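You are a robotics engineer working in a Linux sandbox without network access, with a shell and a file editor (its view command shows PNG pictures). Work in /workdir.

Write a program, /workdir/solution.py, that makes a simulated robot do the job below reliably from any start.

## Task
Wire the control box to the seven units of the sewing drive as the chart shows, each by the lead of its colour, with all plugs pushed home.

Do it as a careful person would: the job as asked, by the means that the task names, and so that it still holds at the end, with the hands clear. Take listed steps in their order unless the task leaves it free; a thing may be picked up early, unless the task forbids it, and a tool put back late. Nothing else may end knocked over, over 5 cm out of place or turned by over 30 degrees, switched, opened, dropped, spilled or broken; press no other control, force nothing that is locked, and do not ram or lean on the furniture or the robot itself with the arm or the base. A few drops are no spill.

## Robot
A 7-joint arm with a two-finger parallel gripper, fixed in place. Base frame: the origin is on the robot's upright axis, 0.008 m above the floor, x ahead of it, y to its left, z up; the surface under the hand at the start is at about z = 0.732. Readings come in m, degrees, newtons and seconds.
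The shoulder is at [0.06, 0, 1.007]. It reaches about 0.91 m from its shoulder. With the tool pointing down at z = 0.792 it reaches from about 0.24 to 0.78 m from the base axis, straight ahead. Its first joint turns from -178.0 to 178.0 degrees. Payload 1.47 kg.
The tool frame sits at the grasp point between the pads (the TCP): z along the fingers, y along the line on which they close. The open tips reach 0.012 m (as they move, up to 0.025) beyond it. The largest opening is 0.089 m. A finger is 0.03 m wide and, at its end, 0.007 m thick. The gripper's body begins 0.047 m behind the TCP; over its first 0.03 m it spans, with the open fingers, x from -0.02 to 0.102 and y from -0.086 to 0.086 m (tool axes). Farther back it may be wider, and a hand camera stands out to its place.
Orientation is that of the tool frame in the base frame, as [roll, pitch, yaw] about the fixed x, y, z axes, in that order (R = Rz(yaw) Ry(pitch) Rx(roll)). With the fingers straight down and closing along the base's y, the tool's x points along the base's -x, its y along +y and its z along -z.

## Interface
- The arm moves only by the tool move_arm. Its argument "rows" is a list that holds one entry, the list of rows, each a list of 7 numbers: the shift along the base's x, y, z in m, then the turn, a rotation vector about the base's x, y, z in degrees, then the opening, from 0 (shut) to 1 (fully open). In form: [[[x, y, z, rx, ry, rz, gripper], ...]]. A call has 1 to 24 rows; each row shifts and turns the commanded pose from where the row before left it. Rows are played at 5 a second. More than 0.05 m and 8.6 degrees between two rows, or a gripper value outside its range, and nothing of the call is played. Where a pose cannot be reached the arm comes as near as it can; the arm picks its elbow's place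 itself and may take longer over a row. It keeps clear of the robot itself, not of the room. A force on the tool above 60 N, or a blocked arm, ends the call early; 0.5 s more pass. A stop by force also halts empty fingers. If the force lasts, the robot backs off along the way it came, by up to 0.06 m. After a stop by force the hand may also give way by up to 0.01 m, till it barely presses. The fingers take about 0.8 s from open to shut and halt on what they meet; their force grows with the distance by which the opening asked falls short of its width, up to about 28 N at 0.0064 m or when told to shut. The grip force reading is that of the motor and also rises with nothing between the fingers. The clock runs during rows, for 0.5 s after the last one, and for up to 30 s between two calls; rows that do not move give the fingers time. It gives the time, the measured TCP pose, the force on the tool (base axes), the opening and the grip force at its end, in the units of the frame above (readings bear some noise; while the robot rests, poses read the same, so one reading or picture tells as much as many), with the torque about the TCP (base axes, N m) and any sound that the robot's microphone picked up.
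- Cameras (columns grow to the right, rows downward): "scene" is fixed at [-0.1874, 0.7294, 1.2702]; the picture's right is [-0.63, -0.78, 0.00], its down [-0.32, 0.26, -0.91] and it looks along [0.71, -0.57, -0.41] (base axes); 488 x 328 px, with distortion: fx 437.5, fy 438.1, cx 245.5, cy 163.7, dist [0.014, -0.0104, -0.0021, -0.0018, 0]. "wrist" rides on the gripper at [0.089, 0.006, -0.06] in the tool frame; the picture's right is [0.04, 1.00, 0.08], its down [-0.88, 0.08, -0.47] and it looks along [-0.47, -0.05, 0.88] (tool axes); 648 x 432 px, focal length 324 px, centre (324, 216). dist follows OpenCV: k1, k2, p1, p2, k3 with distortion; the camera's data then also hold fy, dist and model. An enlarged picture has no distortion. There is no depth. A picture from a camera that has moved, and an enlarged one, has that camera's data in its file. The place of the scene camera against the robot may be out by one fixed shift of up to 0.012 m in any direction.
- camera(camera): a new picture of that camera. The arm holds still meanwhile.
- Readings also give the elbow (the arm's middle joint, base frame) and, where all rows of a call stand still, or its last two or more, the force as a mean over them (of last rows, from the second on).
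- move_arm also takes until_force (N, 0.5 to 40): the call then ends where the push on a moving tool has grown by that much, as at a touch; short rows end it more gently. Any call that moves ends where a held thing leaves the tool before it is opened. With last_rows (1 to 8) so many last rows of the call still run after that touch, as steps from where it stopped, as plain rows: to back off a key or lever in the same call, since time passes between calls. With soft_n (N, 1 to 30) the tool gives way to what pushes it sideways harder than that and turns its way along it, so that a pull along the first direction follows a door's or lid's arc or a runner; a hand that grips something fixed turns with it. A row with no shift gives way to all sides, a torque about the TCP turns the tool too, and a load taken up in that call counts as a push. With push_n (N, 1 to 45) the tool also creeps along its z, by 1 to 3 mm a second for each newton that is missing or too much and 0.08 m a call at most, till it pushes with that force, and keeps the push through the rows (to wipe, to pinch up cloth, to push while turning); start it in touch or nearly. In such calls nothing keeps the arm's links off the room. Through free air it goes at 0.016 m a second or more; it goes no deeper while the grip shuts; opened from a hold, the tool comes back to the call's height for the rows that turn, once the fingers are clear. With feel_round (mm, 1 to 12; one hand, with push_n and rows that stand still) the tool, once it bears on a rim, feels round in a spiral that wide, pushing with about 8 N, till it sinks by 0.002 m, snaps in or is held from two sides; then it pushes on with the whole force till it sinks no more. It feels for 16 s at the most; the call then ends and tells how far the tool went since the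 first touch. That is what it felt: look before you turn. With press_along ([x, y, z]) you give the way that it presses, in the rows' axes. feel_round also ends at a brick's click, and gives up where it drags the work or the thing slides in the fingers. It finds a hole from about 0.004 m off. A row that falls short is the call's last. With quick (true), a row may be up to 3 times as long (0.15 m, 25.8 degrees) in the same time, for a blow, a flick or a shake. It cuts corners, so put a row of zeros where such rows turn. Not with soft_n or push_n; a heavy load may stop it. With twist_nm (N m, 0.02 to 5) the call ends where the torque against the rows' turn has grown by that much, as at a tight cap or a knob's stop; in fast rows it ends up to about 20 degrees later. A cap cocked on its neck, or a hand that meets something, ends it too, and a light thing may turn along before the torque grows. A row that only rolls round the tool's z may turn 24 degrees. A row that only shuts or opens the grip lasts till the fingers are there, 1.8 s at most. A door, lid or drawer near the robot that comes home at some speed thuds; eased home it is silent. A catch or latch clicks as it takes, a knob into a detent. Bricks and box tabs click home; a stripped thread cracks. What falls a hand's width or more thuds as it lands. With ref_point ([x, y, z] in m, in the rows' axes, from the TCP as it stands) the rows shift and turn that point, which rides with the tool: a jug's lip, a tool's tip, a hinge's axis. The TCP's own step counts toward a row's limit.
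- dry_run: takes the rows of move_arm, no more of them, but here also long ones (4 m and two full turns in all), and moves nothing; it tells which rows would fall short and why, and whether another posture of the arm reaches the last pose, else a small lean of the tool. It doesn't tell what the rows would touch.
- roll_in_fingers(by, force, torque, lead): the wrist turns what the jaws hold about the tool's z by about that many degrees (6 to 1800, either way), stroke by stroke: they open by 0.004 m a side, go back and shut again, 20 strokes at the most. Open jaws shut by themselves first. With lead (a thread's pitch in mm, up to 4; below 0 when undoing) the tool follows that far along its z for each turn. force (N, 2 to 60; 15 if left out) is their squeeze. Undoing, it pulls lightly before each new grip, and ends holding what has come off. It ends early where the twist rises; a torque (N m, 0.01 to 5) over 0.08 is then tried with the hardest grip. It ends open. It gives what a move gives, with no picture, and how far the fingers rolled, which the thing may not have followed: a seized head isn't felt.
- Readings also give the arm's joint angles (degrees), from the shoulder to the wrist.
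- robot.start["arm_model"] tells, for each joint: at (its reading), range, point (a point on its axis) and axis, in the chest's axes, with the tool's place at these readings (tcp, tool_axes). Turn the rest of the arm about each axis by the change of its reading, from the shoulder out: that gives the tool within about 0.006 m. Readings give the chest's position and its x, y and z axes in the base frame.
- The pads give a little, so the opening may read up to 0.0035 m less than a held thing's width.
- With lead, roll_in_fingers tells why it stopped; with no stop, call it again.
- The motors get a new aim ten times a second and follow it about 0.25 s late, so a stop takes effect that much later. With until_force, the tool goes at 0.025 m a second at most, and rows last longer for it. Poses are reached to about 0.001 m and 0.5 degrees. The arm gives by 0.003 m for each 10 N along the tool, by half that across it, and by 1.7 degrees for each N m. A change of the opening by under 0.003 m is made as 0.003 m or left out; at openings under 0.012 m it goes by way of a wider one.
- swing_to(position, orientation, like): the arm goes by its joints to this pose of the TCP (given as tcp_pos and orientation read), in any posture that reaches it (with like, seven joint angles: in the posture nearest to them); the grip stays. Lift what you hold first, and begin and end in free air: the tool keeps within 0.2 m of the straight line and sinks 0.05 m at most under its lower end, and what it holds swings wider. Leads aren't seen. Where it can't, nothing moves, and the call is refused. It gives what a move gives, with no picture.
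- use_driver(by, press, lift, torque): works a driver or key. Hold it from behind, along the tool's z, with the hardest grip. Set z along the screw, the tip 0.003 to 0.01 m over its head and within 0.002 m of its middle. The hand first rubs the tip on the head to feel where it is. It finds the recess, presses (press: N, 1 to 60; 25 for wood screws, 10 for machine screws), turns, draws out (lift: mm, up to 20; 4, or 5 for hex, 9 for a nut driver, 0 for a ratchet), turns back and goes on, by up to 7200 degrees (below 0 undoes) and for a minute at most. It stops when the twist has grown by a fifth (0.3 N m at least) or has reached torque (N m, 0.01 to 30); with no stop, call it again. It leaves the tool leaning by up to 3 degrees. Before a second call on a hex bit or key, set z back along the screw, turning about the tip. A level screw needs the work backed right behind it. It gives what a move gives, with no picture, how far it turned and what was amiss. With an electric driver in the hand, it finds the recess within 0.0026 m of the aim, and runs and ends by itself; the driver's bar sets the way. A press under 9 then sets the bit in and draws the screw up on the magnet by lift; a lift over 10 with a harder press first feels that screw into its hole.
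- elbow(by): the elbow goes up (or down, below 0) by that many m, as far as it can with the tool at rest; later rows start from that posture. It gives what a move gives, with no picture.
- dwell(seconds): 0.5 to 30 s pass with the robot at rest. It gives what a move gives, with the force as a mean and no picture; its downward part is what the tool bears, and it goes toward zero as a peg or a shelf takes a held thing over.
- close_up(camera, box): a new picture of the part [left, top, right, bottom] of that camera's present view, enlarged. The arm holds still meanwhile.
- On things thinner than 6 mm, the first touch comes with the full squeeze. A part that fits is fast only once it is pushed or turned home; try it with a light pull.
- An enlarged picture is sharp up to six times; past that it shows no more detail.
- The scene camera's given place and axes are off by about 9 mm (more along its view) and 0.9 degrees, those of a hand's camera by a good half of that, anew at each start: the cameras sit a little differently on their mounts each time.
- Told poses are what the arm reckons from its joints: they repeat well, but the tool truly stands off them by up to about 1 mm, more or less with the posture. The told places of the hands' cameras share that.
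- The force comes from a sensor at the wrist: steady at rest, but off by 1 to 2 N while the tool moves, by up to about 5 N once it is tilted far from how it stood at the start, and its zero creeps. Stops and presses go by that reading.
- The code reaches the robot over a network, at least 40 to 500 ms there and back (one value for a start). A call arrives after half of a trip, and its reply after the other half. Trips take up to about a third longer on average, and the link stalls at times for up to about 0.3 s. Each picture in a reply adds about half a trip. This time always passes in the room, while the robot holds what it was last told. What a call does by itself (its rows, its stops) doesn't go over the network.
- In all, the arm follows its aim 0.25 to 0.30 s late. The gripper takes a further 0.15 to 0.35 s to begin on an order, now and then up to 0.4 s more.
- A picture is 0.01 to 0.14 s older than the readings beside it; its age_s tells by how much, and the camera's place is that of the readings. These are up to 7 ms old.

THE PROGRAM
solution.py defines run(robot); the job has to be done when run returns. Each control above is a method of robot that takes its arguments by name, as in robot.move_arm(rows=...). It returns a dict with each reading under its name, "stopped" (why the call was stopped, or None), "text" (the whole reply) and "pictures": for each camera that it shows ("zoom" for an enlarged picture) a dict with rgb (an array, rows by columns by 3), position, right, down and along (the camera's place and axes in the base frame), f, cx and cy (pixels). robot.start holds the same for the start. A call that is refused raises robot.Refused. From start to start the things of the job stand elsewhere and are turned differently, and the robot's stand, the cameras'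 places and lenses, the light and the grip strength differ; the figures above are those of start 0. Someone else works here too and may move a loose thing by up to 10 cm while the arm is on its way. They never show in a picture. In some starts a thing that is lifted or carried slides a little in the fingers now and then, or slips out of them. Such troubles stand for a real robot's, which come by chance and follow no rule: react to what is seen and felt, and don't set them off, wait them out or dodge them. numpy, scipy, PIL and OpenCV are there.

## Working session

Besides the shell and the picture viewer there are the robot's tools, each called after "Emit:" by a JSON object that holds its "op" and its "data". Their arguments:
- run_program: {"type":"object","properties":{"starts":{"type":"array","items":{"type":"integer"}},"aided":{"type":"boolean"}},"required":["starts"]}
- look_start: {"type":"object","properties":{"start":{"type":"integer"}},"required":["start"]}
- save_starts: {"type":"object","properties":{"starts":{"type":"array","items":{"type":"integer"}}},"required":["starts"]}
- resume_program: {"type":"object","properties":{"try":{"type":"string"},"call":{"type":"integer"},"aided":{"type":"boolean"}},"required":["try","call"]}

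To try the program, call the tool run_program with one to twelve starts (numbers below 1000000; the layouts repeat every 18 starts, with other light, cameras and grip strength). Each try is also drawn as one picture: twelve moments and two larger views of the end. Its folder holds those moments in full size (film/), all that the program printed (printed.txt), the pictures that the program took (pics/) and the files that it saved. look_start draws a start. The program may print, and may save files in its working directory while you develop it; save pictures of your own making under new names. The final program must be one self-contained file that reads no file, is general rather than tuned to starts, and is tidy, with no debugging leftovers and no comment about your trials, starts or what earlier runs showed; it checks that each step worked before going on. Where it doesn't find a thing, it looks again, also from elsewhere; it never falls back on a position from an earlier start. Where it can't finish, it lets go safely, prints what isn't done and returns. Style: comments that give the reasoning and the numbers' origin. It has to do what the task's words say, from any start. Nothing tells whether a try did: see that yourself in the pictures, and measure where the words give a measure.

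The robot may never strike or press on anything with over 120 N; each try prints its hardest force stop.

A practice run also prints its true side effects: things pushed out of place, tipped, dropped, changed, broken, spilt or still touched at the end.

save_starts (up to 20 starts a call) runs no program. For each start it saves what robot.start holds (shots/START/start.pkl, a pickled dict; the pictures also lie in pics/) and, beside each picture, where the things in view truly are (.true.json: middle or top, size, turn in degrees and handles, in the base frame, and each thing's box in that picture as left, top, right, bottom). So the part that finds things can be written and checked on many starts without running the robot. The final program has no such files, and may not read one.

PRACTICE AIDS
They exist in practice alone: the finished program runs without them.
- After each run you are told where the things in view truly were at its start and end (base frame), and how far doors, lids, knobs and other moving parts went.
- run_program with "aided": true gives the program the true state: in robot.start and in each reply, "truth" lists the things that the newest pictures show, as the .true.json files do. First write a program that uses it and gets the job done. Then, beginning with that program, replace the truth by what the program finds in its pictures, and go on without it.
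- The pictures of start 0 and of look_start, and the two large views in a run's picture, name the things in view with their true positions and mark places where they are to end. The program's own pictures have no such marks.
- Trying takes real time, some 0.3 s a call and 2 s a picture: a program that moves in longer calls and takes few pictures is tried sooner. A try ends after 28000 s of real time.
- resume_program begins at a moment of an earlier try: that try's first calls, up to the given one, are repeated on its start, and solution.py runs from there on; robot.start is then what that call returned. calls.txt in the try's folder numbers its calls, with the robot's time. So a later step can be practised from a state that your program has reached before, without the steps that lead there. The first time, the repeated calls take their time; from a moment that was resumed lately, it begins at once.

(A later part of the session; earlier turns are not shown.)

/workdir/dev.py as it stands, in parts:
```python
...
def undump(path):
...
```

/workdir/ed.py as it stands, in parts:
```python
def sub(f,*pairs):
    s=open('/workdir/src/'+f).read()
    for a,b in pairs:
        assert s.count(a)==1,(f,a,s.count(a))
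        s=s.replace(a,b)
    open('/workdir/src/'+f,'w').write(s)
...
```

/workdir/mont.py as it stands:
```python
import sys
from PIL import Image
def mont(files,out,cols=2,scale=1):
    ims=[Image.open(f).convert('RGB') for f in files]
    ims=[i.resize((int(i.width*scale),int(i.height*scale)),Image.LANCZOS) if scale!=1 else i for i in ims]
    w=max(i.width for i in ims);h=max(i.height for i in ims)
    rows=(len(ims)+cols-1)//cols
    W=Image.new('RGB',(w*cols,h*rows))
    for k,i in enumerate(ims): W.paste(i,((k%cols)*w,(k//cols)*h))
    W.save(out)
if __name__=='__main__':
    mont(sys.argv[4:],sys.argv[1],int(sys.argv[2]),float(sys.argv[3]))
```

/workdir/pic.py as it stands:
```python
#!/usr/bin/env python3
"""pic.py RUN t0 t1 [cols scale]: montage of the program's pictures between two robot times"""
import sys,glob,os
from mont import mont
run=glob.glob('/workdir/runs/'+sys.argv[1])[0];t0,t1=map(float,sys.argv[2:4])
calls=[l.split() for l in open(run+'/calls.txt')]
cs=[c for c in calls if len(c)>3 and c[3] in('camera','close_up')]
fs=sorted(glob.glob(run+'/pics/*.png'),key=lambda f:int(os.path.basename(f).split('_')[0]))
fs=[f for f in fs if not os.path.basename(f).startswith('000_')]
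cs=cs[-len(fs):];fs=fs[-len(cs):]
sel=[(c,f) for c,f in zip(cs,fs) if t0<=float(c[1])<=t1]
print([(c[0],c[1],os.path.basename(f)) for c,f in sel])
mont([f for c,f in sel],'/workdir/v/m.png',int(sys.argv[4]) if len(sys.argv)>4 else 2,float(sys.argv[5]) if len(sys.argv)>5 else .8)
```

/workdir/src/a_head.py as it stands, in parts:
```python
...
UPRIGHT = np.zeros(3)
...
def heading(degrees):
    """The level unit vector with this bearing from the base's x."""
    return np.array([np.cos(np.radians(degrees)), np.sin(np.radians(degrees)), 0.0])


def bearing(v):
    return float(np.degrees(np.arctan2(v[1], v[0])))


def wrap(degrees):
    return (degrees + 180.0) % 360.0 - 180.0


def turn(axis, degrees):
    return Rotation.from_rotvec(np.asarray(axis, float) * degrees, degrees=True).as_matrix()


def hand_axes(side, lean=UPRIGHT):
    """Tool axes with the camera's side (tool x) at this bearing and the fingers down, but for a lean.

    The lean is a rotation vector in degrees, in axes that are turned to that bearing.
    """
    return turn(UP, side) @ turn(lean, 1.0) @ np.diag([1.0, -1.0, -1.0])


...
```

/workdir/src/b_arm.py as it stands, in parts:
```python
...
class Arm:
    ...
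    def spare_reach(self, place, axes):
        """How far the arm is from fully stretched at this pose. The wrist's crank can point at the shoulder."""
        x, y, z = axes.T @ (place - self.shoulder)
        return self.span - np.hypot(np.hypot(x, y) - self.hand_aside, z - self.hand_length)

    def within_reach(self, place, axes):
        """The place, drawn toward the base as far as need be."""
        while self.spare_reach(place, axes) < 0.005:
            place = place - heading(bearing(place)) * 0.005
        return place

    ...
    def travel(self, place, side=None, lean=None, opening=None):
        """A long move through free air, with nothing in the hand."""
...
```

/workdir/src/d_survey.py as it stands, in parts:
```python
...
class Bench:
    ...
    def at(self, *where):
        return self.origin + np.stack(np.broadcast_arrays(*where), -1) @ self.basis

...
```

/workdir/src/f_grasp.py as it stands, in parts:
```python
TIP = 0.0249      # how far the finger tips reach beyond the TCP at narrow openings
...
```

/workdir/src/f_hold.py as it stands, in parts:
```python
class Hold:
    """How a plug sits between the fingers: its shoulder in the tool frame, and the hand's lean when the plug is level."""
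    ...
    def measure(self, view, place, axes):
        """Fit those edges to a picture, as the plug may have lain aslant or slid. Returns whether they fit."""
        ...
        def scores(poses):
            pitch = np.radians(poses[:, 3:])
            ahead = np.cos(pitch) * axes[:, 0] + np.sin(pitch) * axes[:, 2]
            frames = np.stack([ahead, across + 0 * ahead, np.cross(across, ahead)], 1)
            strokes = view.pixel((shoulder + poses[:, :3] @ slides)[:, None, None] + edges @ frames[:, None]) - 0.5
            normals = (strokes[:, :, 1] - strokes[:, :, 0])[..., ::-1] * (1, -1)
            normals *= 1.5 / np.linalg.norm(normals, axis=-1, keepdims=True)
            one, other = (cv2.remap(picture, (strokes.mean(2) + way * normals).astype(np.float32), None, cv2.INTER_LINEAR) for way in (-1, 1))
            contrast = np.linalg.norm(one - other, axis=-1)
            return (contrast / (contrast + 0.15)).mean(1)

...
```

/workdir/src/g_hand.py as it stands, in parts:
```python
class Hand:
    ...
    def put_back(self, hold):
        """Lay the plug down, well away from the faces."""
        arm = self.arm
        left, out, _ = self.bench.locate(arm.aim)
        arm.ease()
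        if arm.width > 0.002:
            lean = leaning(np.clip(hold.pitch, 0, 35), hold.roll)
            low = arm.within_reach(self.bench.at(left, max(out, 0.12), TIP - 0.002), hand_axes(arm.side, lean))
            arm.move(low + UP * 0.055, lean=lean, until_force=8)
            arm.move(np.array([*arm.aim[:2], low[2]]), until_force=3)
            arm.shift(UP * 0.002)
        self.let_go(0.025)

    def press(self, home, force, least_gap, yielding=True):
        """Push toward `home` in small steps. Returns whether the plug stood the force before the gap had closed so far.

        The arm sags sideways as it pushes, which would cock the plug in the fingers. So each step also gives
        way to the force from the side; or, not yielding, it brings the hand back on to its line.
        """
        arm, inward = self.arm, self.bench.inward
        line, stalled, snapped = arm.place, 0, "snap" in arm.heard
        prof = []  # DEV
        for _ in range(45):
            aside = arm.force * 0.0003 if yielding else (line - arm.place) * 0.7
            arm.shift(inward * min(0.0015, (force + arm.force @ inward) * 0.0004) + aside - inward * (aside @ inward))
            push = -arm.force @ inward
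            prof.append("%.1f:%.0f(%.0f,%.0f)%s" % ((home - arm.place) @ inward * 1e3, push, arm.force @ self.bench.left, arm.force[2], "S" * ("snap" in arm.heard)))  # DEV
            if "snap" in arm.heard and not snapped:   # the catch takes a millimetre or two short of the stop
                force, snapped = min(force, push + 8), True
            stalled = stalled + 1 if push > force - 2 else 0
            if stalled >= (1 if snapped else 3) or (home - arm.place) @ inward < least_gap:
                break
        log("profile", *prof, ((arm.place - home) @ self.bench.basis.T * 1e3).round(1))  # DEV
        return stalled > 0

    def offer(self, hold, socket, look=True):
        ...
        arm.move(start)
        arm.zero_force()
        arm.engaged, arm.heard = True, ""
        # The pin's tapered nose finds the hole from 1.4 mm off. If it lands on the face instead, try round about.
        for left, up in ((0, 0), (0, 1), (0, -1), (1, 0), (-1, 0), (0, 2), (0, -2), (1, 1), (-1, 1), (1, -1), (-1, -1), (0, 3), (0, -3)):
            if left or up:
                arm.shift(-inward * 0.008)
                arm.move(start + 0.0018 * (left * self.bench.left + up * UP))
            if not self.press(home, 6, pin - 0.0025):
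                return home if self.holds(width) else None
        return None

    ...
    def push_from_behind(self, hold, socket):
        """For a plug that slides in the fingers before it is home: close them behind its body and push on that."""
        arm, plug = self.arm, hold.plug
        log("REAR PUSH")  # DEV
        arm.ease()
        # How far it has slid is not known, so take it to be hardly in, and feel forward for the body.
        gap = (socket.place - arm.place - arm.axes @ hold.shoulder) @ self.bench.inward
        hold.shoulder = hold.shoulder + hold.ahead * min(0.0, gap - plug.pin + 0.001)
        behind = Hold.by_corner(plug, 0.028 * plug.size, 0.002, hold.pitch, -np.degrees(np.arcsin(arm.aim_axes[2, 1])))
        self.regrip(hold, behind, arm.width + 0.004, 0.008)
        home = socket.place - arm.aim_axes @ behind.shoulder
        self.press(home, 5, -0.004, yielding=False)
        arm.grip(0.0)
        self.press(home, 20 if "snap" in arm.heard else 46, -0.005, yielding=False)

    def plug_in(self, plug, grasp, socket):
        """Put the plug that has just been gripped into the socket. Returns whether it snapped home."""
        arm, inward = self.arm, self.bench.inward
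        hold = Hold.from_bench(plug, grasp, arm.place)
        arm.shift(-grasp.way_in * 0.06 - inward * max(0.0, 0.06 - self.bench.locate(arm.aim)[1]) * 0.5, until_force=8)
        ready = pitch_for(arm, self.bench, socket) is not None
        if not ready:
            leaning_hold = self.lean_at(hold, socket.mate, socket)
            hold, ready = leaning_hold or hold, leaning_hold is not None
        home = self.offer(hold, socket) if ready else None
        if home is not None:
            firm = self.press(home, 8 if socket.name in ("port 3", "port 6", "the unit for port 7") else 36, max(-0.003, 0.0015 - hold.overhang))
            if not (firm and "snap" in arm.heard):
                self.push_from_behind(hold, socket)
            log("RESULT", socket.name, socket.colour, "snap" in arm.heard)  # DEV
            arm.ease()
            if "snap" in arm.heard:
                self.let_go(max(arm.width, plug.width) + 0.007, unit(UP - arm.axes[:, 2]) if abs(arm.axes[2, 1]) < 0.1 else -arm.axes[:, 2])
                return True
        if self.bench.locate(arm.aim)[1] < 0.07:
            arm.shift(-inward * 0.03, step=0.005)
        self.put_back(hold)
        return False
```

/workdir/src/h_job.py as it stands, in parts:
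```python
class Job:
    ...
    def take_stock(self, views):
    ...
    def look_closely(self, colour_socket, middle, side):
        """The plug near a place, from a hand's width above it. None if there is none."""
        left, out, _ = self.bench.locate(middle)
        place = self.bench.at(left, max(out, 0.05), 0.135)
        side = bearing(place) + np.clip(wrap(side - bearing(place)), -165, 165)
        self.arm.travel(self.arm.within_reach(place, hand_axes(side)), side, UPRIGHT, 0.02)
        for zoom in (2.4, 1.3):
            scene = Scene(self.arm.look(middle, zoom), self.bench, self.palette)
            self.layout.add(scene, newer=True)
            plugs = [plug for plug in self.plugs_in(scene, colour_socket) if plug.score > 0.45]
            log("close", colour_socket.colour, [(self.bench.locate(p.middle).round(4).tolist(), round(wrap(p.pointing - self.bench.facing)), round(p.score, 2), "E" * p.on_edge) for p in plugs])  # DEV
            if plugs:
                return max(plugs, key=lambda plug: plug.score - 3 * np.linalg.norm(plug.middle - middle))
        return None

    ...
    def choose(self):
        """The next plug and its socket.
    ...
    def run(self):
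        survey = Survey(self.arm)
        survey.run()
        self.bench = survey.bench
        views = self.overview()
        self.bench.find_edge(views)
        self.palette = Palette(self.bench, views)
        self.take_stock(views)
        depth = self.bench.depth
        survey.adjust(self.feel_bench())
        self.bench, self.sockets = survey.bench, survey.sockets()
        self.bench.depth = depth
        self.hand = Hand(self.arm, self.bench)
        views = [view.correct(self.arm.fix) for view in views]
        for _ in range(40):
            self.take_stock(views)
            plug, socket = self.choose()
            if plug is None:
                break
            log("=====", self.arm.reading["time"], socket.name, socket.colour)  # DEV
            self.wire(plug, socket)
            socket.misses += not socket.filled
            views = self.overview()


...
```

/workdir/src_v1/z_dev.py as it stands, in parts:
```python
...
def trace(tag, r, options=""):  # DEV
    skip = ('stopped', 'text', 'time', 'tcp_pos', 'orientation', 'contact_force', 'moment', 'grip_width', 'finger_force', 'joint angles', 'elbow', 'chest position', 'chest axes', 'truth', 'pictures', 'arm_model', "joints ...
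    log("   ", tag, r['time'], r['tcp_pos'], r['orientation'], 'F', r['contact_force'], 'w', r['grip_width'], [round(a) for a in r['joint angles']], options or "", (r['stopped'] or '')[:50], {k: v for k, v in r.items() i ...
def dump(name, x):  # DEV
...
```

```bash
cd /workdir && for s in 0 4 5 12 6 11 13; do echo == $s; grep -v '^    ' runs/020_start$s/log.txt | grep -B1 -A4 '^REAR' | head -13 | cut -c1-300; done
```

```text
== 0
profile 9.0:3(0,-0) 7.0:4(0,1) 6.3:5(1,-0) 6.2:6(1,0) 6.0:6(0,0) 5.1:8(1,1) [-0.1, 5.1, -0.5]
REAR PUSH
regrip 0.0072 [-0.2, 0.25, 0.19]
profile 10.3:0(0,-0) 9.1:0(0,0) 7.5:1(-0,0) 6.7:1(0,-0) 5.3:2(0,0) 3.9:3(0,-0) 3.5:3(0,-0) 3.4:5(1,-0) 3.5:4(-0,-0) [-0.1, 3.5, -1.0]
profile 3.2:7(1,1) 2.6:9(1,1) 2.1:10(1,-0) 0.3:9(0,-1) -0.6:8(0,-2)S -1.7:10(1,-1)S -1.7:12(1,-1)S -1.8:15(2,-0)S [-0.3, -1.8, -0.9]
RESULT the unit for port 7 purple True
--
profile 10.3:3(-1,0) 8.0:3(-1,-1) 7.4:4(-0,1) 6.3:6(-0,2) 6.3:6(-0,0) 5.5:7(-1,1) 5.2:8(-1,2) 5.2:6(0,-1) 4.7:9(-0,2) 4.7:7(-0,0) 4.7:7(-0,0) [0.2, 4.7, -0.4]
REAR PUSH
regrip 0.0088 [0.11, 0.11, 0.28]
profile 10.9:-0(0,0) 9.3:0(0,0) 7.7:-0(0,0) 6.3:0(1,0) 4.2:0(0,0) 2.9:1(0,0) 2.8:3(0,-0) 2.8:4(0,0) 2.8:5(1,0) [-0.4, 2.8, -0.9]
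profile 2.7:7(1,1) 2.4:9(0,1) 2.2:11(0,1) 0.0:9(1,-0) -1.2:9(-0,-1)S -1.7:13(-0,1)S -1.7:15(-1,2)S [-0.2, -1.7, -1.3]
RESULT port 3 yellow True
== 4
profile 7.5:4(1,-0) 7.4:6(1,1) 7.0:8(2,1) 6.9:7(-0,0) 6.7:8(1,1) [-0.4, 6.7, -0.2]
REAR PUSH
regrip 0.0076 [0.32, 0.42, 0.21]
profile 10.9:0(0,0) 9.1:0(-0,0) 7.4:1(-0,0) 6.3:0(-0,0) 5.0:2(-0,0) 4.5:4(-0,1) 4.5:4(0,1) 4.2:6(1,2) [-0.5, 4.2, -1.6]
profile 4.0:9(3,3) 4.0:12(3,4) 3.9:15(3,5) 3.8:18(4,6) 3.7:20(5,6) 3.6:23(5,7) 3.4:26(6,8) 3.3:28(6,9) 3.3:29(5,9) 3.3:32(6,10) 3.2:35(6,11) 3.1:38(7,12) 3.0:40(6,12) 2.8:43(7,13) 2.7:45(7,15) 2.6:45(6,14) 2.6:46(7,15) [-1.6, 2.6, -1.4]
RESULT the unit for port 7 purple False
== 5
profile 9.6:8(-2,1) 9.5:6(-1,-0) 9.5:7(-0,-0) [0.3, 9.5, 1.4]
REAR PUSH
regrip 0.0083 [0.09, 0.04, 0.21]
profile 10.9:-0(-0,0) 10.2:0(-0,0) 8.4:-0(-0,0) 7.7:2(0,0) 7.5:5(1,0) 7.3:4(0,0) 7.4:5(0,0) [-0.0, 7.4, 2.1]
profile 7.1:8(-0,1) 7.0:9(-1,2) 6.8:12(-0,2) 6.7:14(0,1) 4.5:13(-0,2) 4.4:17(-1,4) 4.3:20(-1,7) 4.1:26(-3,11) 4.0:28(-4,12) 3.9:32(-4,15) 3.9:36(-5,18) 3.8:38(-5,19) 3.7:44(-6,23) 3.7:44(-6,23) 3.7:47(-7,26) 3.7:46(-6,27) 3.7:46(-6,27) [-0.8, 3.7, 2.6]
RESULT port 3 yellow False
== 12
profile 7.3:5(-0,-1) 7.1:7(0,0) 7.1:7(0,0) 7.1:8(-0,0) [0.6, 7.1, 0.0]
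REAR PUSH
regrip 0.0079 [-0.01, 0.09, 0.22]
profile 11.1:0(0,0) 9.8:0(0,0) 7.9:0(0,0) 6.4:0(0,-0) 5.1:1(0,0) 4.7:4(1,1) 4.7:4(0,0) 4.6:4(0,0) [0.6, 4.6, -1.4]
profile 4.6:7(1,1) 4.5:9(1,1) 4.0:11(2,2) 3.7:15(3,3) 3.5:18(2,5) 3.4:21(2,5) 3.3:22(2,4) 3.2:24(2,3) 3.1:26(2,4) 2.8:28(2,3) 2.7:30(2,4) 2.6:32(2,4) 2.4:37(3,6) 2.3:39(4,7) 2.2:42(4,8) 2.1:43(4,8) 1.9:45(4,9) 1.9:46(4,10) 1.8:46(4,10) [0.1, 1.8, -1.7]
RESULT the unit for port 7 purple False
--
profile 8.6:5(-1,1) 7.1:5(-0,-0) 7.1:7(-0,0) 7.1:10(-2,2) 6.6:13(-2,2) 6.4:15(-3,2) 6.3:17(-2,2) 6.1:18(-2,1) 5.8:20(-2,2) 5.7:23(-3,2) 5.5:24(-2,2) 5.0:27(-3,2) 4.8:29(-2,1) 4.8:31(-2,1) 4.3:33(-3,2) 4.1:33(-1,0) 2.6:34(-2,1) 2.5:33(-1,1) 2.0:35(-1,0) 2.0:35(-2,0) 1.9:35(0,0) [-0.4, 1.9, 2.6]
REAR PUSH
regrip 0.0079 [0.15, -0.64, 0.14]
profile 10.0:0(-1,0) 7.6:0(-0,0) 6.7:0(-0,0) 5.3:0(-0,0) 4.2:3(-1,0) 4.1:5(-1,1) 4.1:4(-1,1) 4.1:4(-1,1) [-0.6, 4.1, 2.8]
profile 4.3:8(-2,1) 4.3:9(-2,1) 4.2:12(-2,2) 4.1:16(-3,2) 4.2:17(-4,2) 4.0:20(-4,3) 3.5:20(-2,2) 3.5:23(-2,3) 2.9:25(-3,3) 2.8:26(-1,3) -1.4:23(-1,4)S -1.3:28(-4,7)S -1.4:30(-5,8)S [-0.4, -1.4, 4.2]
RESULT the unit for port 1 blue True
== 6
profile 7.2:4(-0,0) 6.9:6(1,1) 6.8:7(0,0) 6.8:7(0,0) [0.2, 6.8, 0.1]
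REAR PUSH
regrip 0.008 [-0.11, -0.14, 0.26]
profile 10.4:0(-0,0) 9.1:1(-0,0) 7.1:0(-0,-0) 5.7:0(-0,-0) 4.8:2(-0,0) 4.7:4(0,0) 4.5:5(0,0) 4.3:6(1,-0) [-1.0, 4.3, -0.9]
profile 4.3:7(0,0) 3.8:10(2,1) 2.6:12(2,2) 2.5:14(3,3) 2.5:18(4,5) 2.3:21(4,5) 2.2:24(5,6) 2.3:27(6,6) 2.2:28(6,7) 2.1:32(6,8) 2.0:35(7,9) 1.8:36(6,8) 1.4:39(7,9) 1.3:42(8,10) 1.2:44(7,10) 1.1:44(6,9) 1.0:46(7,10) 0.8:44(5,9) 0.8:44(4,9) 0.8:45(4,9) 0.7:46(4,9) [-1.8, 0.7, -1.0]
RESULT the unit for port 7 purple False
--
profile 9.6:6(0,0) 9.1:7(-0,0) 9.0:7(0,0) 9.0:7(0,1) [0.1, 9.0, -0.2]
REAR PUSH
regrip 0.008 [-0.07, 0.03, 0.11]
profile 10.4:0(0,-0) 9.2:0(0,-0) 7.5:2(-0,-0) 7.0:4(0,-0) 7.0:4(-0,-0) 7.1:6(0,-1) [0.3, 7.1, -1.1]
profile 6.5:6(0,-0) 4.8:7(-0,0) 4.4:9(-0,1) 4.1:13(-0,3) 3.9:15(0,2) 3.4:16(-1,2) 2.7:19(0,2) 2.7:20(-0,2) 2.5:23(0,3) 2.3:26(0,3) 2.2:29(-0,4) 2.0:31(-0,4) 1.8:35(-0,5) 1.8:37(-1,5) 1.6:39(0,6) 1.5:41(-0,8) 1.5:44(0,11) 1.4:45(-0,12) 1.4:46(0,13) 1.3:46(0,13) [-0.1, 1.3, -1.2]
RESULT port 3 yellow False
== 11
profile 7.7:4(0,-0) 7.7:6(1,1) 7.1:7(1,-0) 7.1:7(1,1) 6.9:7(-0,-0) [0.3, 6.9, -0.6]
REAR PUSH
regrip 0.0081 [-0.18, 0.11, 0.11]
profile 10.1:-0(0,-0) 8.7:0(0,0) 7.7:-0(0,-0) 6.0:-0(0,0) 5.0:3(0,-1) 4.8:3(0,-1) 4.7:4(1,-1) 4.8:4(0,-1) [0.5, 4.8, -1.6]
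profile 4.5:8(1,1) 4.2:9(2,1) 3.8:11(1,0) 3.3:14(2,1) 3.2:15(2,2) 3.2:19(2,3) 2.9:22(3,4) 2.9:25(4,5) 2.7:25(3,4) 2.4:30(4,6) 2.2:32(4,6) 2.1:33(4,7) 2.0:37(4,8) 1.8:37(3,7) 1.7:40(4,8) 1.6:45(4,10) 1.5:44(4,10) 1.5:46(4,10) [-0.5, 1.5, -2.5]
RESULT the unit for port 7 purple False
== 13
profile 8.5:2(-0,-0) 6.8:2(-1,0) 6.4:4(0,1) 5.6:6(0,2) 5.2:7(1,2) 5.2:8(1,2) 5.2:7(-1,1) [-0.2, 5.2, -0.3]
REAR PUSH
regrip 0.0086 [-0.2, 0.48, 0.3]
profile 10.9:-0(0,0) 8.6:-0(1,0) 7.1:0(0,0) 5.6:-0(0,0) 4.4:-1(0,0) 3.7:1(1,-0) 3.3:6(1,-0) 3.3:5(1,-1) 3.3:4(1,-1) [-0.7, 3.3, 0.1]
profile 3.1:6(1,0) 2.7:10(2,2) 2.2:11(2,0) 1.7:13(1,1) -1.4:8(0,-0)S -2.1:11(1,-0)S -2.2:12(1,0)S -2.3:18(2,3)S [-0.6, -2.3, -0.0]
RESULT the unit for port 7 purple True
--
profile 9.4:3(-1,0) 8.9:5(-1,0) 6.2:3(-0,-0) 5.5:6(-1,1) 5.5:6(-1,1) 5.3:6(-1,-0) 5.1:7(-0,0) 5.0:8(-1,0) 4.7:9(-0,1) [-0.5, 4.7, -0.1]
REAR PUSH
regrip 0.0083 [0.41, -0.14, -0.48]
profile 10.6:-0(0,-1) 8.6:0(-0,-0) 7.1:-0(-0,-0) 5.6:-0(-0,-0) 4.0:-0(-0,-0) 4.1:2(-1,-0) 4.0:4(-0,0) 4.0:4(-0,0) 4.0:5(0,0) [-0.3, 4.0, -0.9]
profile 4.0:7(0,-0) 4.0:11(-1,2) 3.9:15(-2,4) 3.7:18(-3,6) 3.7:23(-3,8) 3.3:25(-3,9) 3.2:29(-4,12) 3.2:32(-5,13) 3.0:36(-6,15) 2.8:42(-7,18) 2.6:45(-8,19) 2.5:46(-7,21) 2.5:46(-8,21) [-0.1, 2.5, -0.5]
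RESULT port 3 yellow False
```

```bash
cd /workdir && grep -v '^    \|^stock\|^seated' runs/020_start1/log.txt | cut -c1-220 | sed -n 14,34p; grep -v '^    \|^stock\|^seated' runs/020_start1/log.txt | grep -c 'regrip'; grep '^regrip' runs/020_start1/log.txt;  grep -v '^    \|^profile\|^seated' runs/020_start13/log.txt | grep '=====\|^stock' | cut -c1-330 | sed -n 14,60p
```

```text
===== 74.4 the unit for port 1 blue
close blue [([0.3097, 0.1537, 0.006], 60, 0.91, '')]
plan 7 False (7, 0, 0) 0
take 7 0 False height 0.0004 width 0.014 wanted 0.0139
plug in port 1 blue [0.0207, -0.0, 0.0241] 7 0.0
held blue [0.72, -0.13, 0.0] 1.0 0.7406
profile 14.2:0(-0,-0) 12.4:1(-0,-0) 11.2:0(-0,-0) 9.9:1(-0,-1) 8.5:2(-1,-0) [-0.0, 8.5, -0.8]
profile 6.4:2(0,0) 5.5:2(0,0) 4.5:4(-0,1) [-0.3, 4.5, -0.7]
regrip 0.0179 [-0.33, 0.34, 0.41]
plug in the unit for port 1 blue [0.0196, 0.0, 0.0268] 22 33.0
held blue [0.36, 0.5, -3.5] 5.5 0.3486
===== 178.4 the unit for port 1 blue
close blue []
close blue []
===== 198.8 the unit for port 1 blue
close blue []
close blue []
===== 223.5 the unit for port 1 blue
close blue []
close blue []
===== 244.1 the unit for port 1 blue
2
regrip 0.0179 [-0.33, 0.34, 0.41]
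regrip 0.0081 [0.06, 0.01, -0.15]
stock {'blue': [(0.373, 0.105, 50, 0.99), (-0.114, 0.155, -68, 0.97)], 'green': [(-0.303, 0.005, -19, 0.96), (0.144, 0.128, 39, 0.92)], 'yellow': [(0.312, 0.246, 84, 0.8), (-0.176, 0.306, -117, 0.71)], 'red': [(-0.287, 0.177, -128, 0.97), (-0.012, 0.116, -29, 0.79)], 'white': [(0.155, 0.288, 114, 1.12), (-0.347, 0.283, -81, 1.09
===== 970.9 the unit for port 2 green
stock {'blue': [(-0.114, 0.155, -69, 0.99), (0.373, 0.105, 49, 0.98)], 'green': [(0.164, 0.113, 31, 0.92)], 'yellow': [(-0.176, 0.306, -116, 0.81), (0.312, 0.246, 82, 0.8)], 'red': [(-0.242, 0.151, -145, 0.96), (0.001, 0.122, -54, 0.89)], 'white': [(0.155, 0.288, 113, 1.12), (-0.347, 0.283, -81, 1.09)], 'orange': [(-0.106, 0.056
===== 1021.1 the unit for port 1 blue
stock {'blue': [(-0.054, 0.158, -75, 0.97)], 'green': [(0.164, 0.113, 31, 0.93)], 'yellow': [(0.312, 0.246, 83, 0.79), (-0.176, 0.307, -116, 0.75)], 'red': [(-0.242, 0.152, -145, 0.96), (0.001, 0.122, -54, 0.91)], 'white': [(0.156, 0.288, 113, 1.12), (-0.347, 0.283, -81, 1.08)], 'orange': [(-0.106, 0.056, -24, 0.83)], 'purple': 
===== 1130.7 port 1 blue
stock {'green': [(0.163, 0.114, 31, 0.94)], 'yellow': [(-0.177, 0.306, -116, 0.8), (0.313, 0.246, 83, 0.79)], 'red': [(-0.242, 0.151, -145, 0.97), (-0.001, 0.123, -56, 0.92)], 'white': [(0.155, 0.288, 113, 1.12), (-0.347, 0.283, -81, 1.08)], 'orange': [(-0.106, 0.056, -24, 0.83)], 'purple': [(-0.246, 0.223, -83, 0.99), (0.25, 0.
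===== 1252.5 port 6 orange
stock {'green': [(0.155, 0.114, 24, 0.9)], 'yellow': [(-0.176, 0.306, -116, 0.81), (0.312, 0.245, 83, 0.8)], 'red': [(-0.247, 0.152, -148, 0.96), (-0.004, 0.128, -58, 0.91)], 'white': [(0.156, 0.288, 113, 1.13), (-0.347, 0.283, -81, 1.09)], 'orange': [(-0.073, 0.138, -64, 0.64)], 'purple': [(-0.246, 0.223, -83, 0.98), (0.249, 0.
===== 1443.9 the unit for port 4 red
stock {'green': [(0.154, 0.113, 26, 0.89)], 'yellow': [(0.313, 0.245, 83, 0.78), (-0.177, 0.307, -117, 0.77)], 'red': [(-0.285, 0.106, -27, 0.95), (-0.017, 0.144, -102, 0.94)], 'white': [(0.156, 0.288, 113, 1.11), (-0.347, 0.283, -81, 1.08)], 'orange': [(-0.077, 0.139, -64, 0.65)], 'purple': [(-0.246, 0.224, -84, 0.99), (0.249, 
===== 1620.8 the unit for port 4 red
stock {'green': [(0.153, 0.114, 26, 0.9)], 'yellow': [(-0.176, 0.306, -117, 0.81), (0.312, 0.246, 84, 0.78)], 'red': [(-0.279, 0.107, -26, 0.95), (-0.018, 0.143, -103, 0.95)], 'white': [(0.155, 0.288, 113, 1.12), (-0.347, 0.283, -81, 1.07)], 'orange': [(-0.075, 0.141, -65, 0.65)], 'purple': [(-0.246, 0.223, -83, 0.98), (0.25, 0.
===== 1799.4 port 4 red
stock {'green': [(0.154, 0.114, 20, 0.9)], 'yellow': [(0.318, 0.245, 82, 0.79), (-0.179, 0.307, -117, 0.76)], 'red': [(0.016, 0.106, -81, 0.92), (-0.172, 0.121, -127, 0.9)], 'white': [(0.155, 0.287, 113, 1.11), (-0.347, 0.283, -81, 1.07)], 'orange': [(-0.059, 0.135, -60, 0.64)], 'purple': [(-0.247, 0.223, -83, 0.98), (0.252, 0.2
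===== 2057.9 the unit for port 7 purple
stock {'green': [(0.154, 0.114, 20, 0.89)], 'yellow': [(0.317, 0.245, 82, 0.8), (-0.179, 0.307, -116, 0.78)], 'red': [(-0.171, 0.122, -127, 0.93), (0.016, 0.107, -81, 0.92)], 'white': [(0.156, 0.288, 114, 1.1), (-0.347, 0.283, -81, 1.08)], 'orange': [(-0.057, 0.136, -62, 0.6)], 'purple': [(0.002, 0.207, 95, 0.99)]}
===== 2160.4 port 7 purple
stock {'green': [(0.154, 0.114, 20, 0.9)], 'yellow': [(-0.179, 0.307, -117, 0.8), (0.317, 0.246, 82, 0.79)], 'red': [(0.016, 0.107, -81, 0.95), (-0.172, 0.122, -127, 0.91)], 'white': [(0.155, 0.287, 113, 1.13), (-0.347, 0.283, -81, 1.09)], 'orange': [(-0.057, 0.136, -61, 0.59)]}
===== 2235.8 the unit for port 3 yellow
stock {'green': [(0.153, 0.114, 20, 0.89)], 'yellow': [(-0.123, 0.291, -107, 0.93)], 'red': [(0.016, 0.107, -81, 0.92), (-0.171, 0.122, -127, 0.91)], 'white': [(0.156, 0.288, 114, 1.14), (-0.347, 0.283, -81, 1.08)], 'orange': [(-0.059, 0.135, -60, 0.64)]}
===== 2306.4 port 3 yellow
stock {'green': [(0.153, 0.114, 21, 0.89)], 'yellow': [], 'red': [(-0.172, 0.121, -127, 0.91), (0.015, 0.106, -80, 0.82)], 'white': [(0.155, 0.288, 114, 1.14), (-0.347, 0.283, -81, 1.08)], 'orange': [(-0.058, 0.136, -61, 0.63)]}
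===== 2415.8 port 4 red
stock {'green': [(0.153, 0.114, 20, 0.9)], 'yellow': [], 'red': [(-0.177, 0.118, -119, 0.9), (-0.074, 0.191, -88, 0.84)], 'white': [(0.156, 0.287, 114, 1.14), (-0.347, 0.283, -81, 1.09)], 'orange': [(-0.059, 0.136, -62, 0.64)]}
===== 2565.8 the unit for port 2 green
stock {'green': [(-0.29, 0.015, -55, 0.98), (0.179, 0.112, 11, 0.94)], 'yellow': [], 'red': [(-0.163, 0.054, -94, 0.96), (-0.063, 0.171, -77, 0.82)], 'white': [(0.156, 0.288, 115, 1.12), (-0.347, 0.283, -81, 1.08)], 'orange': [(-0.093, 0.101, -49, 0.84)]}
===== 2677.8 port 2 green
stock {'green': [(0.085, 0.101, 42, 0.9)], 'yellow': [], 'red': [(-0.162, 0.053, -91, 0.97), (-0.061, 0.171, -75, 0.81)], 'white': [(0.156, 0.287, 114, 1.12), (-0.347, 0.283, -81, 1.09)], 'orange': [(-0.081, 0.123, -64, 0.69)]}
===== 2829.7 the unit for port 4 red
stock {'green': [(0.085, 0.101, 42, 0.91)], 'yellow': [], 'red': [(-0.163, 0.052, -90, 0.96), (-0.06, 0.171, -75, 0.8)], 'white': [(0.156, 0.288, 115, 1.12), (-0.347, 0.283, -81, 1.08)], 'orange': [(-0.082, 0.121, 108, 0.61)]}
===== 2881.6 the unit for port 2 green
stock {'yellow': [], 'red': [(-0.136, 0.044, -92, 0.96), (-0.049, 0.166, -67, 0.82)], 'white': [(0.155, 0.288, 114, 1.11), (-0.347, 0.283, -81, 1.08)], 'orange': []}
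===== 3016.3 the unit for port 4 red
stock {'yellow': [], 'red': [(-0.262, 0.11, 1, 0.93), (0.064, 0.314, 145, 0.9)], 'white': [(-0.376, 0.29, -67, 1.02), (0.038, 0.228, 148, 0.93)], 'orange': []}
===== 3264.5 port 5 white
stock {'yellow': [], 'red': [(-0.385, 0.228, 8, 0.99), (-0.208, 0.194, 93, 0.96)], 'white': [(-0.284, 0.165, 0, 1.09), (-0.288, 0.215, 9, 0.57)], 'orange': [(-0.004, 0.104, -75, 0.57)]}
===== 3417.4 the unit for port 5 white
stock {'yellow': [], 'red': [(-0.494, 0.278, -15, 0.97), (-0.315, 0.182, 122, 0.95)], 'white': [(-0.473, 0.172, 17, 0.95)], 'orange': [(-0.003, 0.104, -75, 0.61)]}
===== 3549.9 port 6 orange
stock {'yellow': [(-0.028, 0.059, -8, 0.76)], 'red': [(-0.494, 0.278, -14, 0.97), (-0.315, 0.182, 122, 0.95)], 'white': [(-0.473, 0.172, 18, 0.95), (0.148, 0.043, 76, 0.57)], 'orange': []}
===== 3635.7 port 3 yellow
stock {'yellow': [(-0.069, 0.037, -15, 0.74)], 'red': [(-0.494, 0.278, -14, 0.97), (-0.315, 0.182, 122, 0.95)], 'white': [(-0.473, 0.172, 17, 0.93)], 'orange': [(-0.058, 0.091, -132, 0.56)]}
===== 3683.7 port 3 yellow
stock {'red': [(-0.494, 0.278, -14, 0.97), (-0.316, 0.182, 122, 0.95)], 'white': [(-0.473, 0.173, 18, 0.91)], 'orange': [(-0.057, 0.086, -135, 0.65)]}
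===== 3775.1 port 5 white
stock {'red': [(-0.274, 0.218, -94, 0.95)], 'white': [], 'orange': [(-0.059, 0.072, -123, 0.85)]}
```

```bash
cd /workdir && awk '/===== 3775.1/,/===== 4[0-9][0-9][0-9]/' runs/020_start13/log.txt | grep -v '^    \|^profile\|^seated' | cut -c1-230 | head -30; python3 pic.py 020_start13 3740 3990 3 0.62
```

```text
===== 3775.1 port 5 white
close white [([-0.474, 0.176, 0.006], 18, 0.79, '')]
plan 7 False (7, 0, 0) 0
take 7 0 False height 0.0007 width 0.0112 wanted 0.0114
plug in port 5 white [0.0205, 0.0, 0.0242] 7 0.0
held white [2.88, 0.25, -2.5] -1.0 0.5787
stock {'red': [(-0.274, 0.218, -94, 0.95)], 'white': [], 'orange': [(-0.059, 0.072, -123, 0.85)]}
===== 3962.2 port 6 orange
close orange [([-0.0624, 0.0755, 0.006], -119, 0.76, '')]
plan 7 False (7, 0, 210) 38
by cord 25 [0.0394, 0.1358, 0.0022] [-0.1735, 0.0995, 0.0] [-0.0214, 0.141, 0.006] 60.0 0.0072
take 0 0 False height 0.0006 width 0.0029 wanted 0.0075
HELD FAST
close orange []
close orange [([-0.0611, 0.0711, 0.006], -107, 0.93, '')]
plan 7 False (7, 0, 85) 0
by cord 76 [-0.1214, 0.0811, 0.0022] [0.04, 0.0001, 0.0] [-0.0595, 0.0707, 0.006] 27.8847 -2.0221
take 0 0 False height 0.0007 width 0.0029 wanted 0.0075
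HELD FAST
close orange [([-0.0594, 0.0708, 0.006], -109, 0.78, '')]
plan 7 False (7, 0, 59) 39
by body 168 [-0.0747, 0.1499, 0.006] -20.0 0.0251
take 0 0 True height 0.0065 width 0.0112 wanted 0.0114
HELD FAST
SNAG [0.3, 2.5, -3.3]
close orange []
close orange [([-0.0655, 0.0747, 0.006], -141, 0.49, ''), ([0.0586, 0.1241, 0.006], 98, 0.46, '')]
plan 7 False (7, 0, 199) 55
by body 302 [-0.071, 0.1606, 0.006] 0.0 0.0232
take 0 0 True height 0.0198 width 0.0 wanted 0.0114
[('2403', '3769.6', '2483_wrist.png'), ('2405', '3772.5', '2485_wrist.png'), ('2407', '3775.4', '2487_wrist.png'), ('2411', '3783.4', '2491_zoom.png'), ('2420', '3815.2', '2501_zoom.png'), ('2532', '3954.4', '2613_wrist.png'), ('2534', '3957.2', '2615_wrist.png'), ('2538', '3962.5', '2619_wrist.png'), ('2541', '3972.0', '2622_zoom.png')]
```

View /workdir/v/m.png

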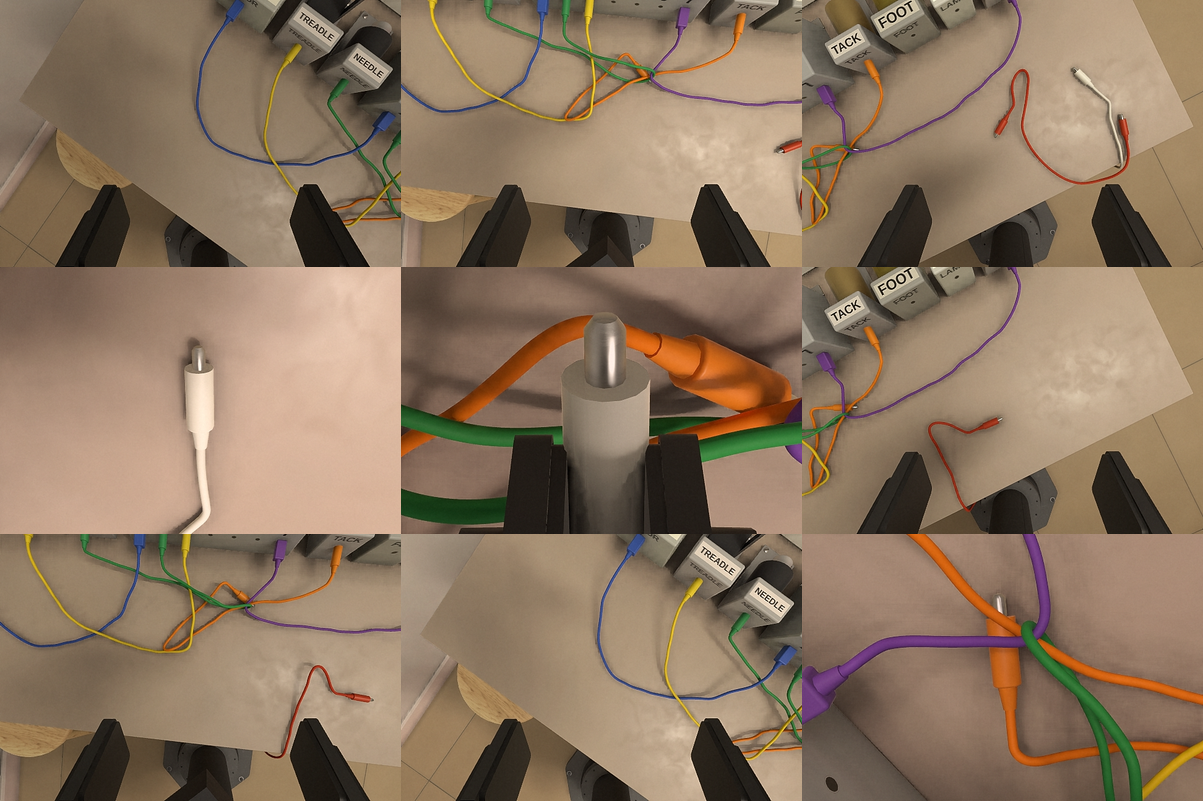

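```bash
cd /workdir && ls runs/020_start1/*.pkl | head -4; python3 pic.py 020_start1 75 190 3 0.62; cat t18.py
```

```text
runs/020_start1/hand000104.pkl
runs/020_start1/hand000145.pkl
runs/020_start1/hand000403.pkl
runs/020_start1/hand000482.pkl
[('40', '80.6', '052_zoom.png'), ('49', '104.7', '064_zoom.png'), ('68', '145.3', '088_zoom.png'), ('80', '171.8', '103_wrist.png'), ('82', '175.4', '105_wrist.png'), ('84', '178.8', '107_wrist.png'), ('86', '186.3', '110_zoom.png'), ('87', '187.2', '111_zoom.png')]
exec(open('dev.py').read())
ims=[]
for d in sys.argv[1:]:
  for f in sorted(glob.glob(d+'/hand*.pkl')):
    v,p,A,sh,ah,plug,name=undump(f)[:7]
    S=p+A@sh;a=A@ah;im=v.rgb.copy()
    for q in (S,S+a*plug.pin,S+UP*plug.height/2): cv2.circle(im,tuple(int(x) for x in v.pixel(q)),5,(0,255,255),2)
    cv2.putText(im,f[-20:-4],(5,30),0,1,(255,0,0),2)
    ims.append(im[:,120:528])
grid(ims,8,scale=.58)
```

View /workdir/v/m.png

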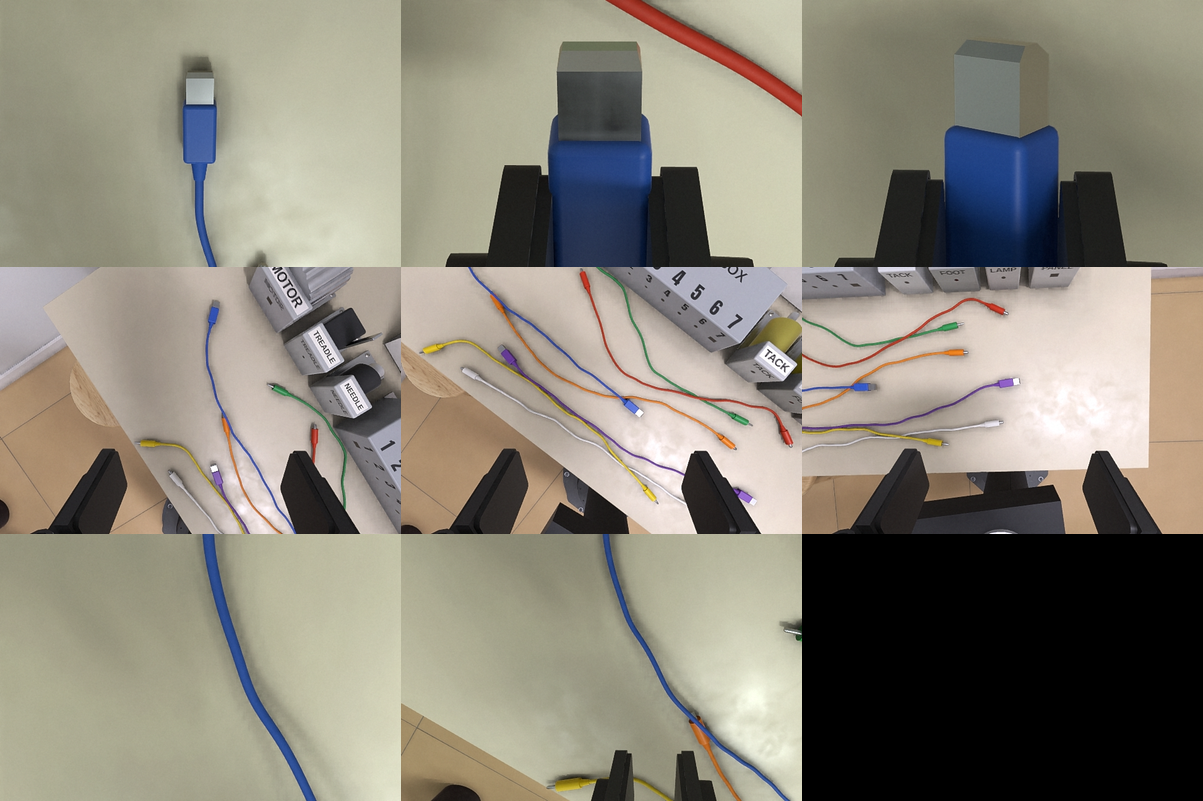

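```bash
cd /workdir && cat > /tmp/e.py <<'E'
from ed import *
sub('f_hold.py',("""            frames = np.stack([ahead, across + 0 * ahead, np.cross(across, ahead)], 1)
""","""            frames = turn((1, 0, 0), -self.roll) @ np.stack([ahead, across + 0 * ahead, np.cross(across, ahead)], 1)
"""))
E
python3 -c "import sys;sys.path.insert(0,'.');exec(open('/tmp/e.py').read())"; cat > t24.py <<'E'
exec(open('dev.py').read())
v,p,A,sh,ah,plug,name=undump('runs/020_start1/hand000145.pkl')
for roll in (-33,20,24,27,30,33,36,39,42):
    h=Hold(plug,sh.copy(),22,roll);print(roll,end=' ');h.measure(v,p,A)
E
python3 t24.py; cat ed.py
```

```text
-33 held blue [0.16, -0.42, -4.0] 7.5 0.3298
20 held blue [1.0, -0.33, 0.0] -0.5 0.4248
24 held blue [1.12, -0.29, 0.5] -1.0 0.4573
27 held blue [1.16, -0.37, 1.0] -0.5 0.4835
30 held blue [1.2, -0.79, 1.5] 0.5 0.5107
33 held blue [1.2, -0.46, 2.0] 0.5 0.5728
36 held blue [0.96, -0.29, 0.0] 1.0 0.5552
39 held blue [1.0, 0.12, 1.0] 1.5 0.5324
42 held blue [0.88, 0.46, 0.5] 2.0 0.5281
def sub(f,*pairs):
    s=open('/workdir/src/'+f).read()
    for a,b in pairs:
        assert s.count(a)==1,(f,a,s.count(a))
        s=s.replace(a,b)
    open('/workdir/src/'+f,'w').write(s)
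def cut(f,a,b,new):
    """replace from the start of a up to the start of b (b None: to the end)"""
    s=open('/workdir/src/'+f).read()
    assert s.count(a)==1,(f,a,s.count(a))
    i=s.index(a);j=len(s) if b is None else s.index(b,i+1)
    open('/workdir/src/'+f,'w').write(s[:i]+new+s[j:])
```

```bash
cd /workdir && cat > /tmp/e.py <<'E'
from ed import *
sub('g_hand.py',
("""            if not self.press(home, 6, pin - 0.0025):
""","""            # A pin in a tight hole goes deeper under a firmer push; one on the face does not.
            if not self.press(home, 6, pin - 0.003) or not self.press(arm.place, 15, -0.0009):
"""),
("def press(self, home, force, least_gap, yielding=True):","def press(self, home, force, least_gap):"),
("""        way to the force from the side; or, not yielding, it brings the hand back on to its line.
""","""        way to the force from the side, which would also jam the pin in its hole.
"""),
("""            aside = arm.force * 0.0003 if yielding else (line - arm.place) * 0.7
""","""            strayed = arm.place - line
            aside = arm.force * 0.00035 - (strayed - np.clip(strayed, -0.003, 0.003))
"""),
("self.press(home, 5, -0.004, yielding=False)","self.press(home, 5, -0.004)"),
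("-0.005, yielding=False)","-0.005)"),
("""            low = arm.within_reach(self.bench.at(left, max(out, 0.12), TIP - 0.002), hand_axes(arm.side, lean))
""","""            low = arm.within_reach(self.bench.at(left, max(out, 0.12), TIP - 0.002), hand_axes(arm.side), 0.03)
"""),
("""("port 3", "port 6", "the unit for port 7")""","""("port 3", "the unit for port 7")"""),
)
sub('b_arm.py',("def within_reach(self, place, axes):","def within_reach(self, place, axes, spare=0.005):"),
("while self.spare_reach(place, axes) < 0.005:","while self.spare_reach(place, axes) < spare:"))
sub('h_job.py',("""        place = self.bench.at(left, max(out, 0.05), 0.135)
        side = bearing(place) + np.clip(wrap(side - bearing(place)), -165, 165)
        self.arm.travel(self.arm.within_reach(place, hand_axes(side)), side, UPRIGHT, 0.02)
""","""        target = self.bench.at(left, max(out, 0.05), 0)
        twist = np.clip(wrap(side - bearing(target)), -165, 165)
        side = bearing(target) + twist
        for tilt in range(0, 41, 10):   # leaning outward lengthens the reach
            lean = heading(-90 - twist) * tilt
            axes = hand_axes(side, lean)
            place = target + axes[:, 2] * 0.135 / axes[2, 2]
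            if self.arm.spare_reach(place, axes) > 0.005:
                break
        self.arm.travel(self.arm.within_reach(place, axes), side, lean, 0.02)
"""),
("""            self.take_stock(views)
            plug, socket = self.choose()
""","""            self.take_stock(views)
            if self.arm.reading["time"] > 2100: break  # DEV
            plug, socket = self.choose()
"""))
sub('z_dev.py',("'F', r['contact_force'],","'F', r['contact_force'], 'M', r['moment'],"))
E
python3 -c "import sys;sys.path.insert(0,'.');exec(open('/tmp/e.py').read())"; ./build.sh; python3 -c "import solution"; grep -h '^seated' runs/020_start*/log.txt | awk 'NR%40==0' | cut -c1-250; grep -h '^close.*E' runs/020_start*/log.txt | wc -l;  grep -v '^    \|^profile\|^seated\|^stock' runs/020_start0/log.txt | grep -A14 '===== .* port 7 purple' | cut -c1-200 | head -50
```

```text
seated [('b', 0.76), ('b', 0.97), ('g', 0.9), ('g', 0.95), ('y', 0.91), ('y', 0.96), ('r', 0.94), ('r', 0.94), ('w', 1.1), ('p', 0.91), ('p', -1)]
seated [('b', 0.99)]
seated [('g', 0.9)]
seated []
seated []
seated [('b', 0.99), ('b', 0.96)]
seated [('b', 0.97), ('b', 0.93), ('y', 0.85), ('p', 0.86)]
seated [('b', 0.97), ('b', 0.99), ('g', 0.94), ('g', 0.91), ('y', 0.92), ('r', 0.94), ('p', 0.78)]
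45
===== 543.5 port 7 purple
close purple [([0.0961, 0.0839, 0.006], 85, 0.88, '')]
plan 7 False (7, 0, 97) 0
by body 48 [0.0817, 0.1553, 0.006] 20.0 0.0228
take 0 0 True height 0.0048 width 0.0144 wanted 0.0144
close purple [([0.0836, 0.1547, 0.006], 110, 0.87, '')]
plan 7 False (7, 0, 0) 0
take 7 0 False height 0.0006 width 0.0144 wanted 0.0144
plug in port 7 purple [0.0208, -0.0, 0.024] 7 0.0
CARRY FAILED 0.0144 time: 597.6
tcp_pos: [0.4993, 0.032, 0.8235]
orientation: [-179.8, -7.7, 29.4]
contact_force: [1.2, 2.9, -0.6]
moment: [0.04, 0.02, 0.01]
grip_width: 0.0144
--
===== 950.1 the unit for port 7 purple
close purple [([-0.4617, 0.1916, 0.006], -136, 0.9, '')]
plan 7 False (7, 0, 0) 0
take 7 0 False height 0.0005 width 0.0144 wanted 0.0144
plug in the unit for port 7 purple [0.021, 0.0, 0.024] 7 0.0
held purple [0.32, 0.58, 0.5] -0.5 0.7151
REAR PUSH
regrip 0.0072 [-0.2, 0.25, 0.19]
RESULT the unit for port 7 purple True
===== 1052.3 port 7 purple
close purple [([0.0092, 0.1847, 0.006], 98, 0.87, '')]
plan 7 False (7, 0, 14) 0
by cord 10 [-0.0656, 0.1722, 0.0022] [-0.1144, 0.0362, 0.0] [-0.1067, 0.1887, 0.006] -29.8715 0.024
take 0 0 False height 0.0006 width 0.0035 wanted 0.0075
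close purple [([-0.1074, 0.1921, 0.006], 81, 0.76, '')]
plan 7 False (7, 0, 122) 35
by cord 6 [-0.1621, 0.2031, 0.0022] [-0.1758, -0.0388, 0.0] [-0.2833, 0.1761, 0.006] 28.99 0.021
take 0 0 False height 0.0005 width 0.0032 wanted 0.0075
close purple [([-0.2763, 0.1764, 0.006], 54, 0.76, '')]
plan 7 False (7, 0, 65) 0
by cord 11 [-0.3432, 0.2217, 0.0022] [-0.1065, -0.0553, 0.0] [-0.3742, 0.1939, 0.006] 59.2126 0.024
take 0 0 False height 0.0004 width 0.0035 wanted 0.0075
close purple [([-0.3754, 0.1965, 0.006], 81, 0.78, '')]
plan 7 False (7, 0, 0) 7
```

```bash
cd /workdir && grep -h -A8 '^CARRY FAILED' runs/020_start*/log.txt | grep 'CARRY\|contact' | paste - - | cut -c1-150; grep -B4 -A14 '^CARRY FAILED' runs/020_start0/log.txt | head -24 | cut -c1-260; python3 pic.py 020_start0 540 640 3 0.62
```

```text
CARRY FAILED 0.0144 time: 597.6	contact_force: [1.2, 2.9, -0.6]
CARRY FAILED 0.0112 time: 149.0	contact_force: [3.9, -2.3, -0.8]
CARRY FAILED 0.0115 time: 992.1	contact_force: [3.9, -2.8, -0.8]
CARRY FAILED 0.0112 time: 2648.3	contact_force: [4.1, -2.9, -1.5]
take 7 0 False height 0.0006 width 0.0144 wanted 0.0144
    mv 590.6 [0.438, 0.1624, 0.8199] [-180.0, -7.2, 112.8] F [0.4, 0.4, -0.6] w 0.0144 [27, 4, -7, 140, 13, 37, -102] {'until_force': 8}  
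plug in port 7 purple [0.0208, -0.0, 0.024] 7 0.0
    mv 597.6 [0.4993, 0.032, 0.8235] [-179.8, -7.7, 29.4] F [1.2, 2.9, -0.6] w 0.0144 [20, 5, -17, 140, 10, 29, -34] {'until_force': 8} stopped in row 13: the force on the tool changed b 
CARRY FAILED 0.0144 time: 597.6
tcp_pos: [0.4993, 0.032, 0.8235]
orientation: [-179.8, -7.7, 29.4]
contact_force: [1.2, 2.9, -0.6]
moment: [0.04, 0.02, 0.01]
grip_width: 0.0144
finger_force: 27.9
joint angles: [20.3, 4.7, -16.8, 140.2, 10.2, 28.8, -34.4]
elbow: [0.135, 0.012, 1.295]
joints allow a turn about the tool's
    mv 598.9 [0.498, 0.0322, 0.8224] [-179.9, -7.3, 29.9] F [1.0, 2.5, -0.5] w 0.0144 [20, 5, -17, 140, 10, 29, -34]   
    mv 600.1 [0.4981, 0.0326, 0.8222] [-179.9, -7.3, 29.9] F [0.9, 2.1, -0.4] w 0.0144 [20, 5, -17, 140, 10, 29, -34]   
    mv 602.1 [0.477, 0.0345, 0.8119] [179.9, -7.2, 30.6] F [4.3, 8.6, -0.9] w 0.0144 [21, 3, -16, 145, 9, 26, -34] {'until_force': 8}  
    mv 604.6 [0.4792, 0.0371, 0.7823] [-179.9, -7.7, 30.8] F [2.1, 4.3, 0.4] w 0.0144 [19, 8, -14, 145, 15, 21, -39] {'until_force': 3} stopped in row 2: the force on the tool changed by 
    mv 605.8 [0.4791, 0.0368, 0.7845] [180.0, -7.7, 30.8] F [1.8, 4.2, 0.3] w 0.0144 [20, 8, -14, 145, 15, 21, -39]   
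[('304', '540.8', '348_wrist.png'), ('306', '543.8', '350_wrist.png'), ('308', '551.6', '352_zoom.png'), ('321', '577.4', '366_zoom.png'), ('342', '628.4', '388_wrist.png'), ('344', '631.4', '391_wrist.png'), ('346', '634.6', '393_wrist.png')]
```

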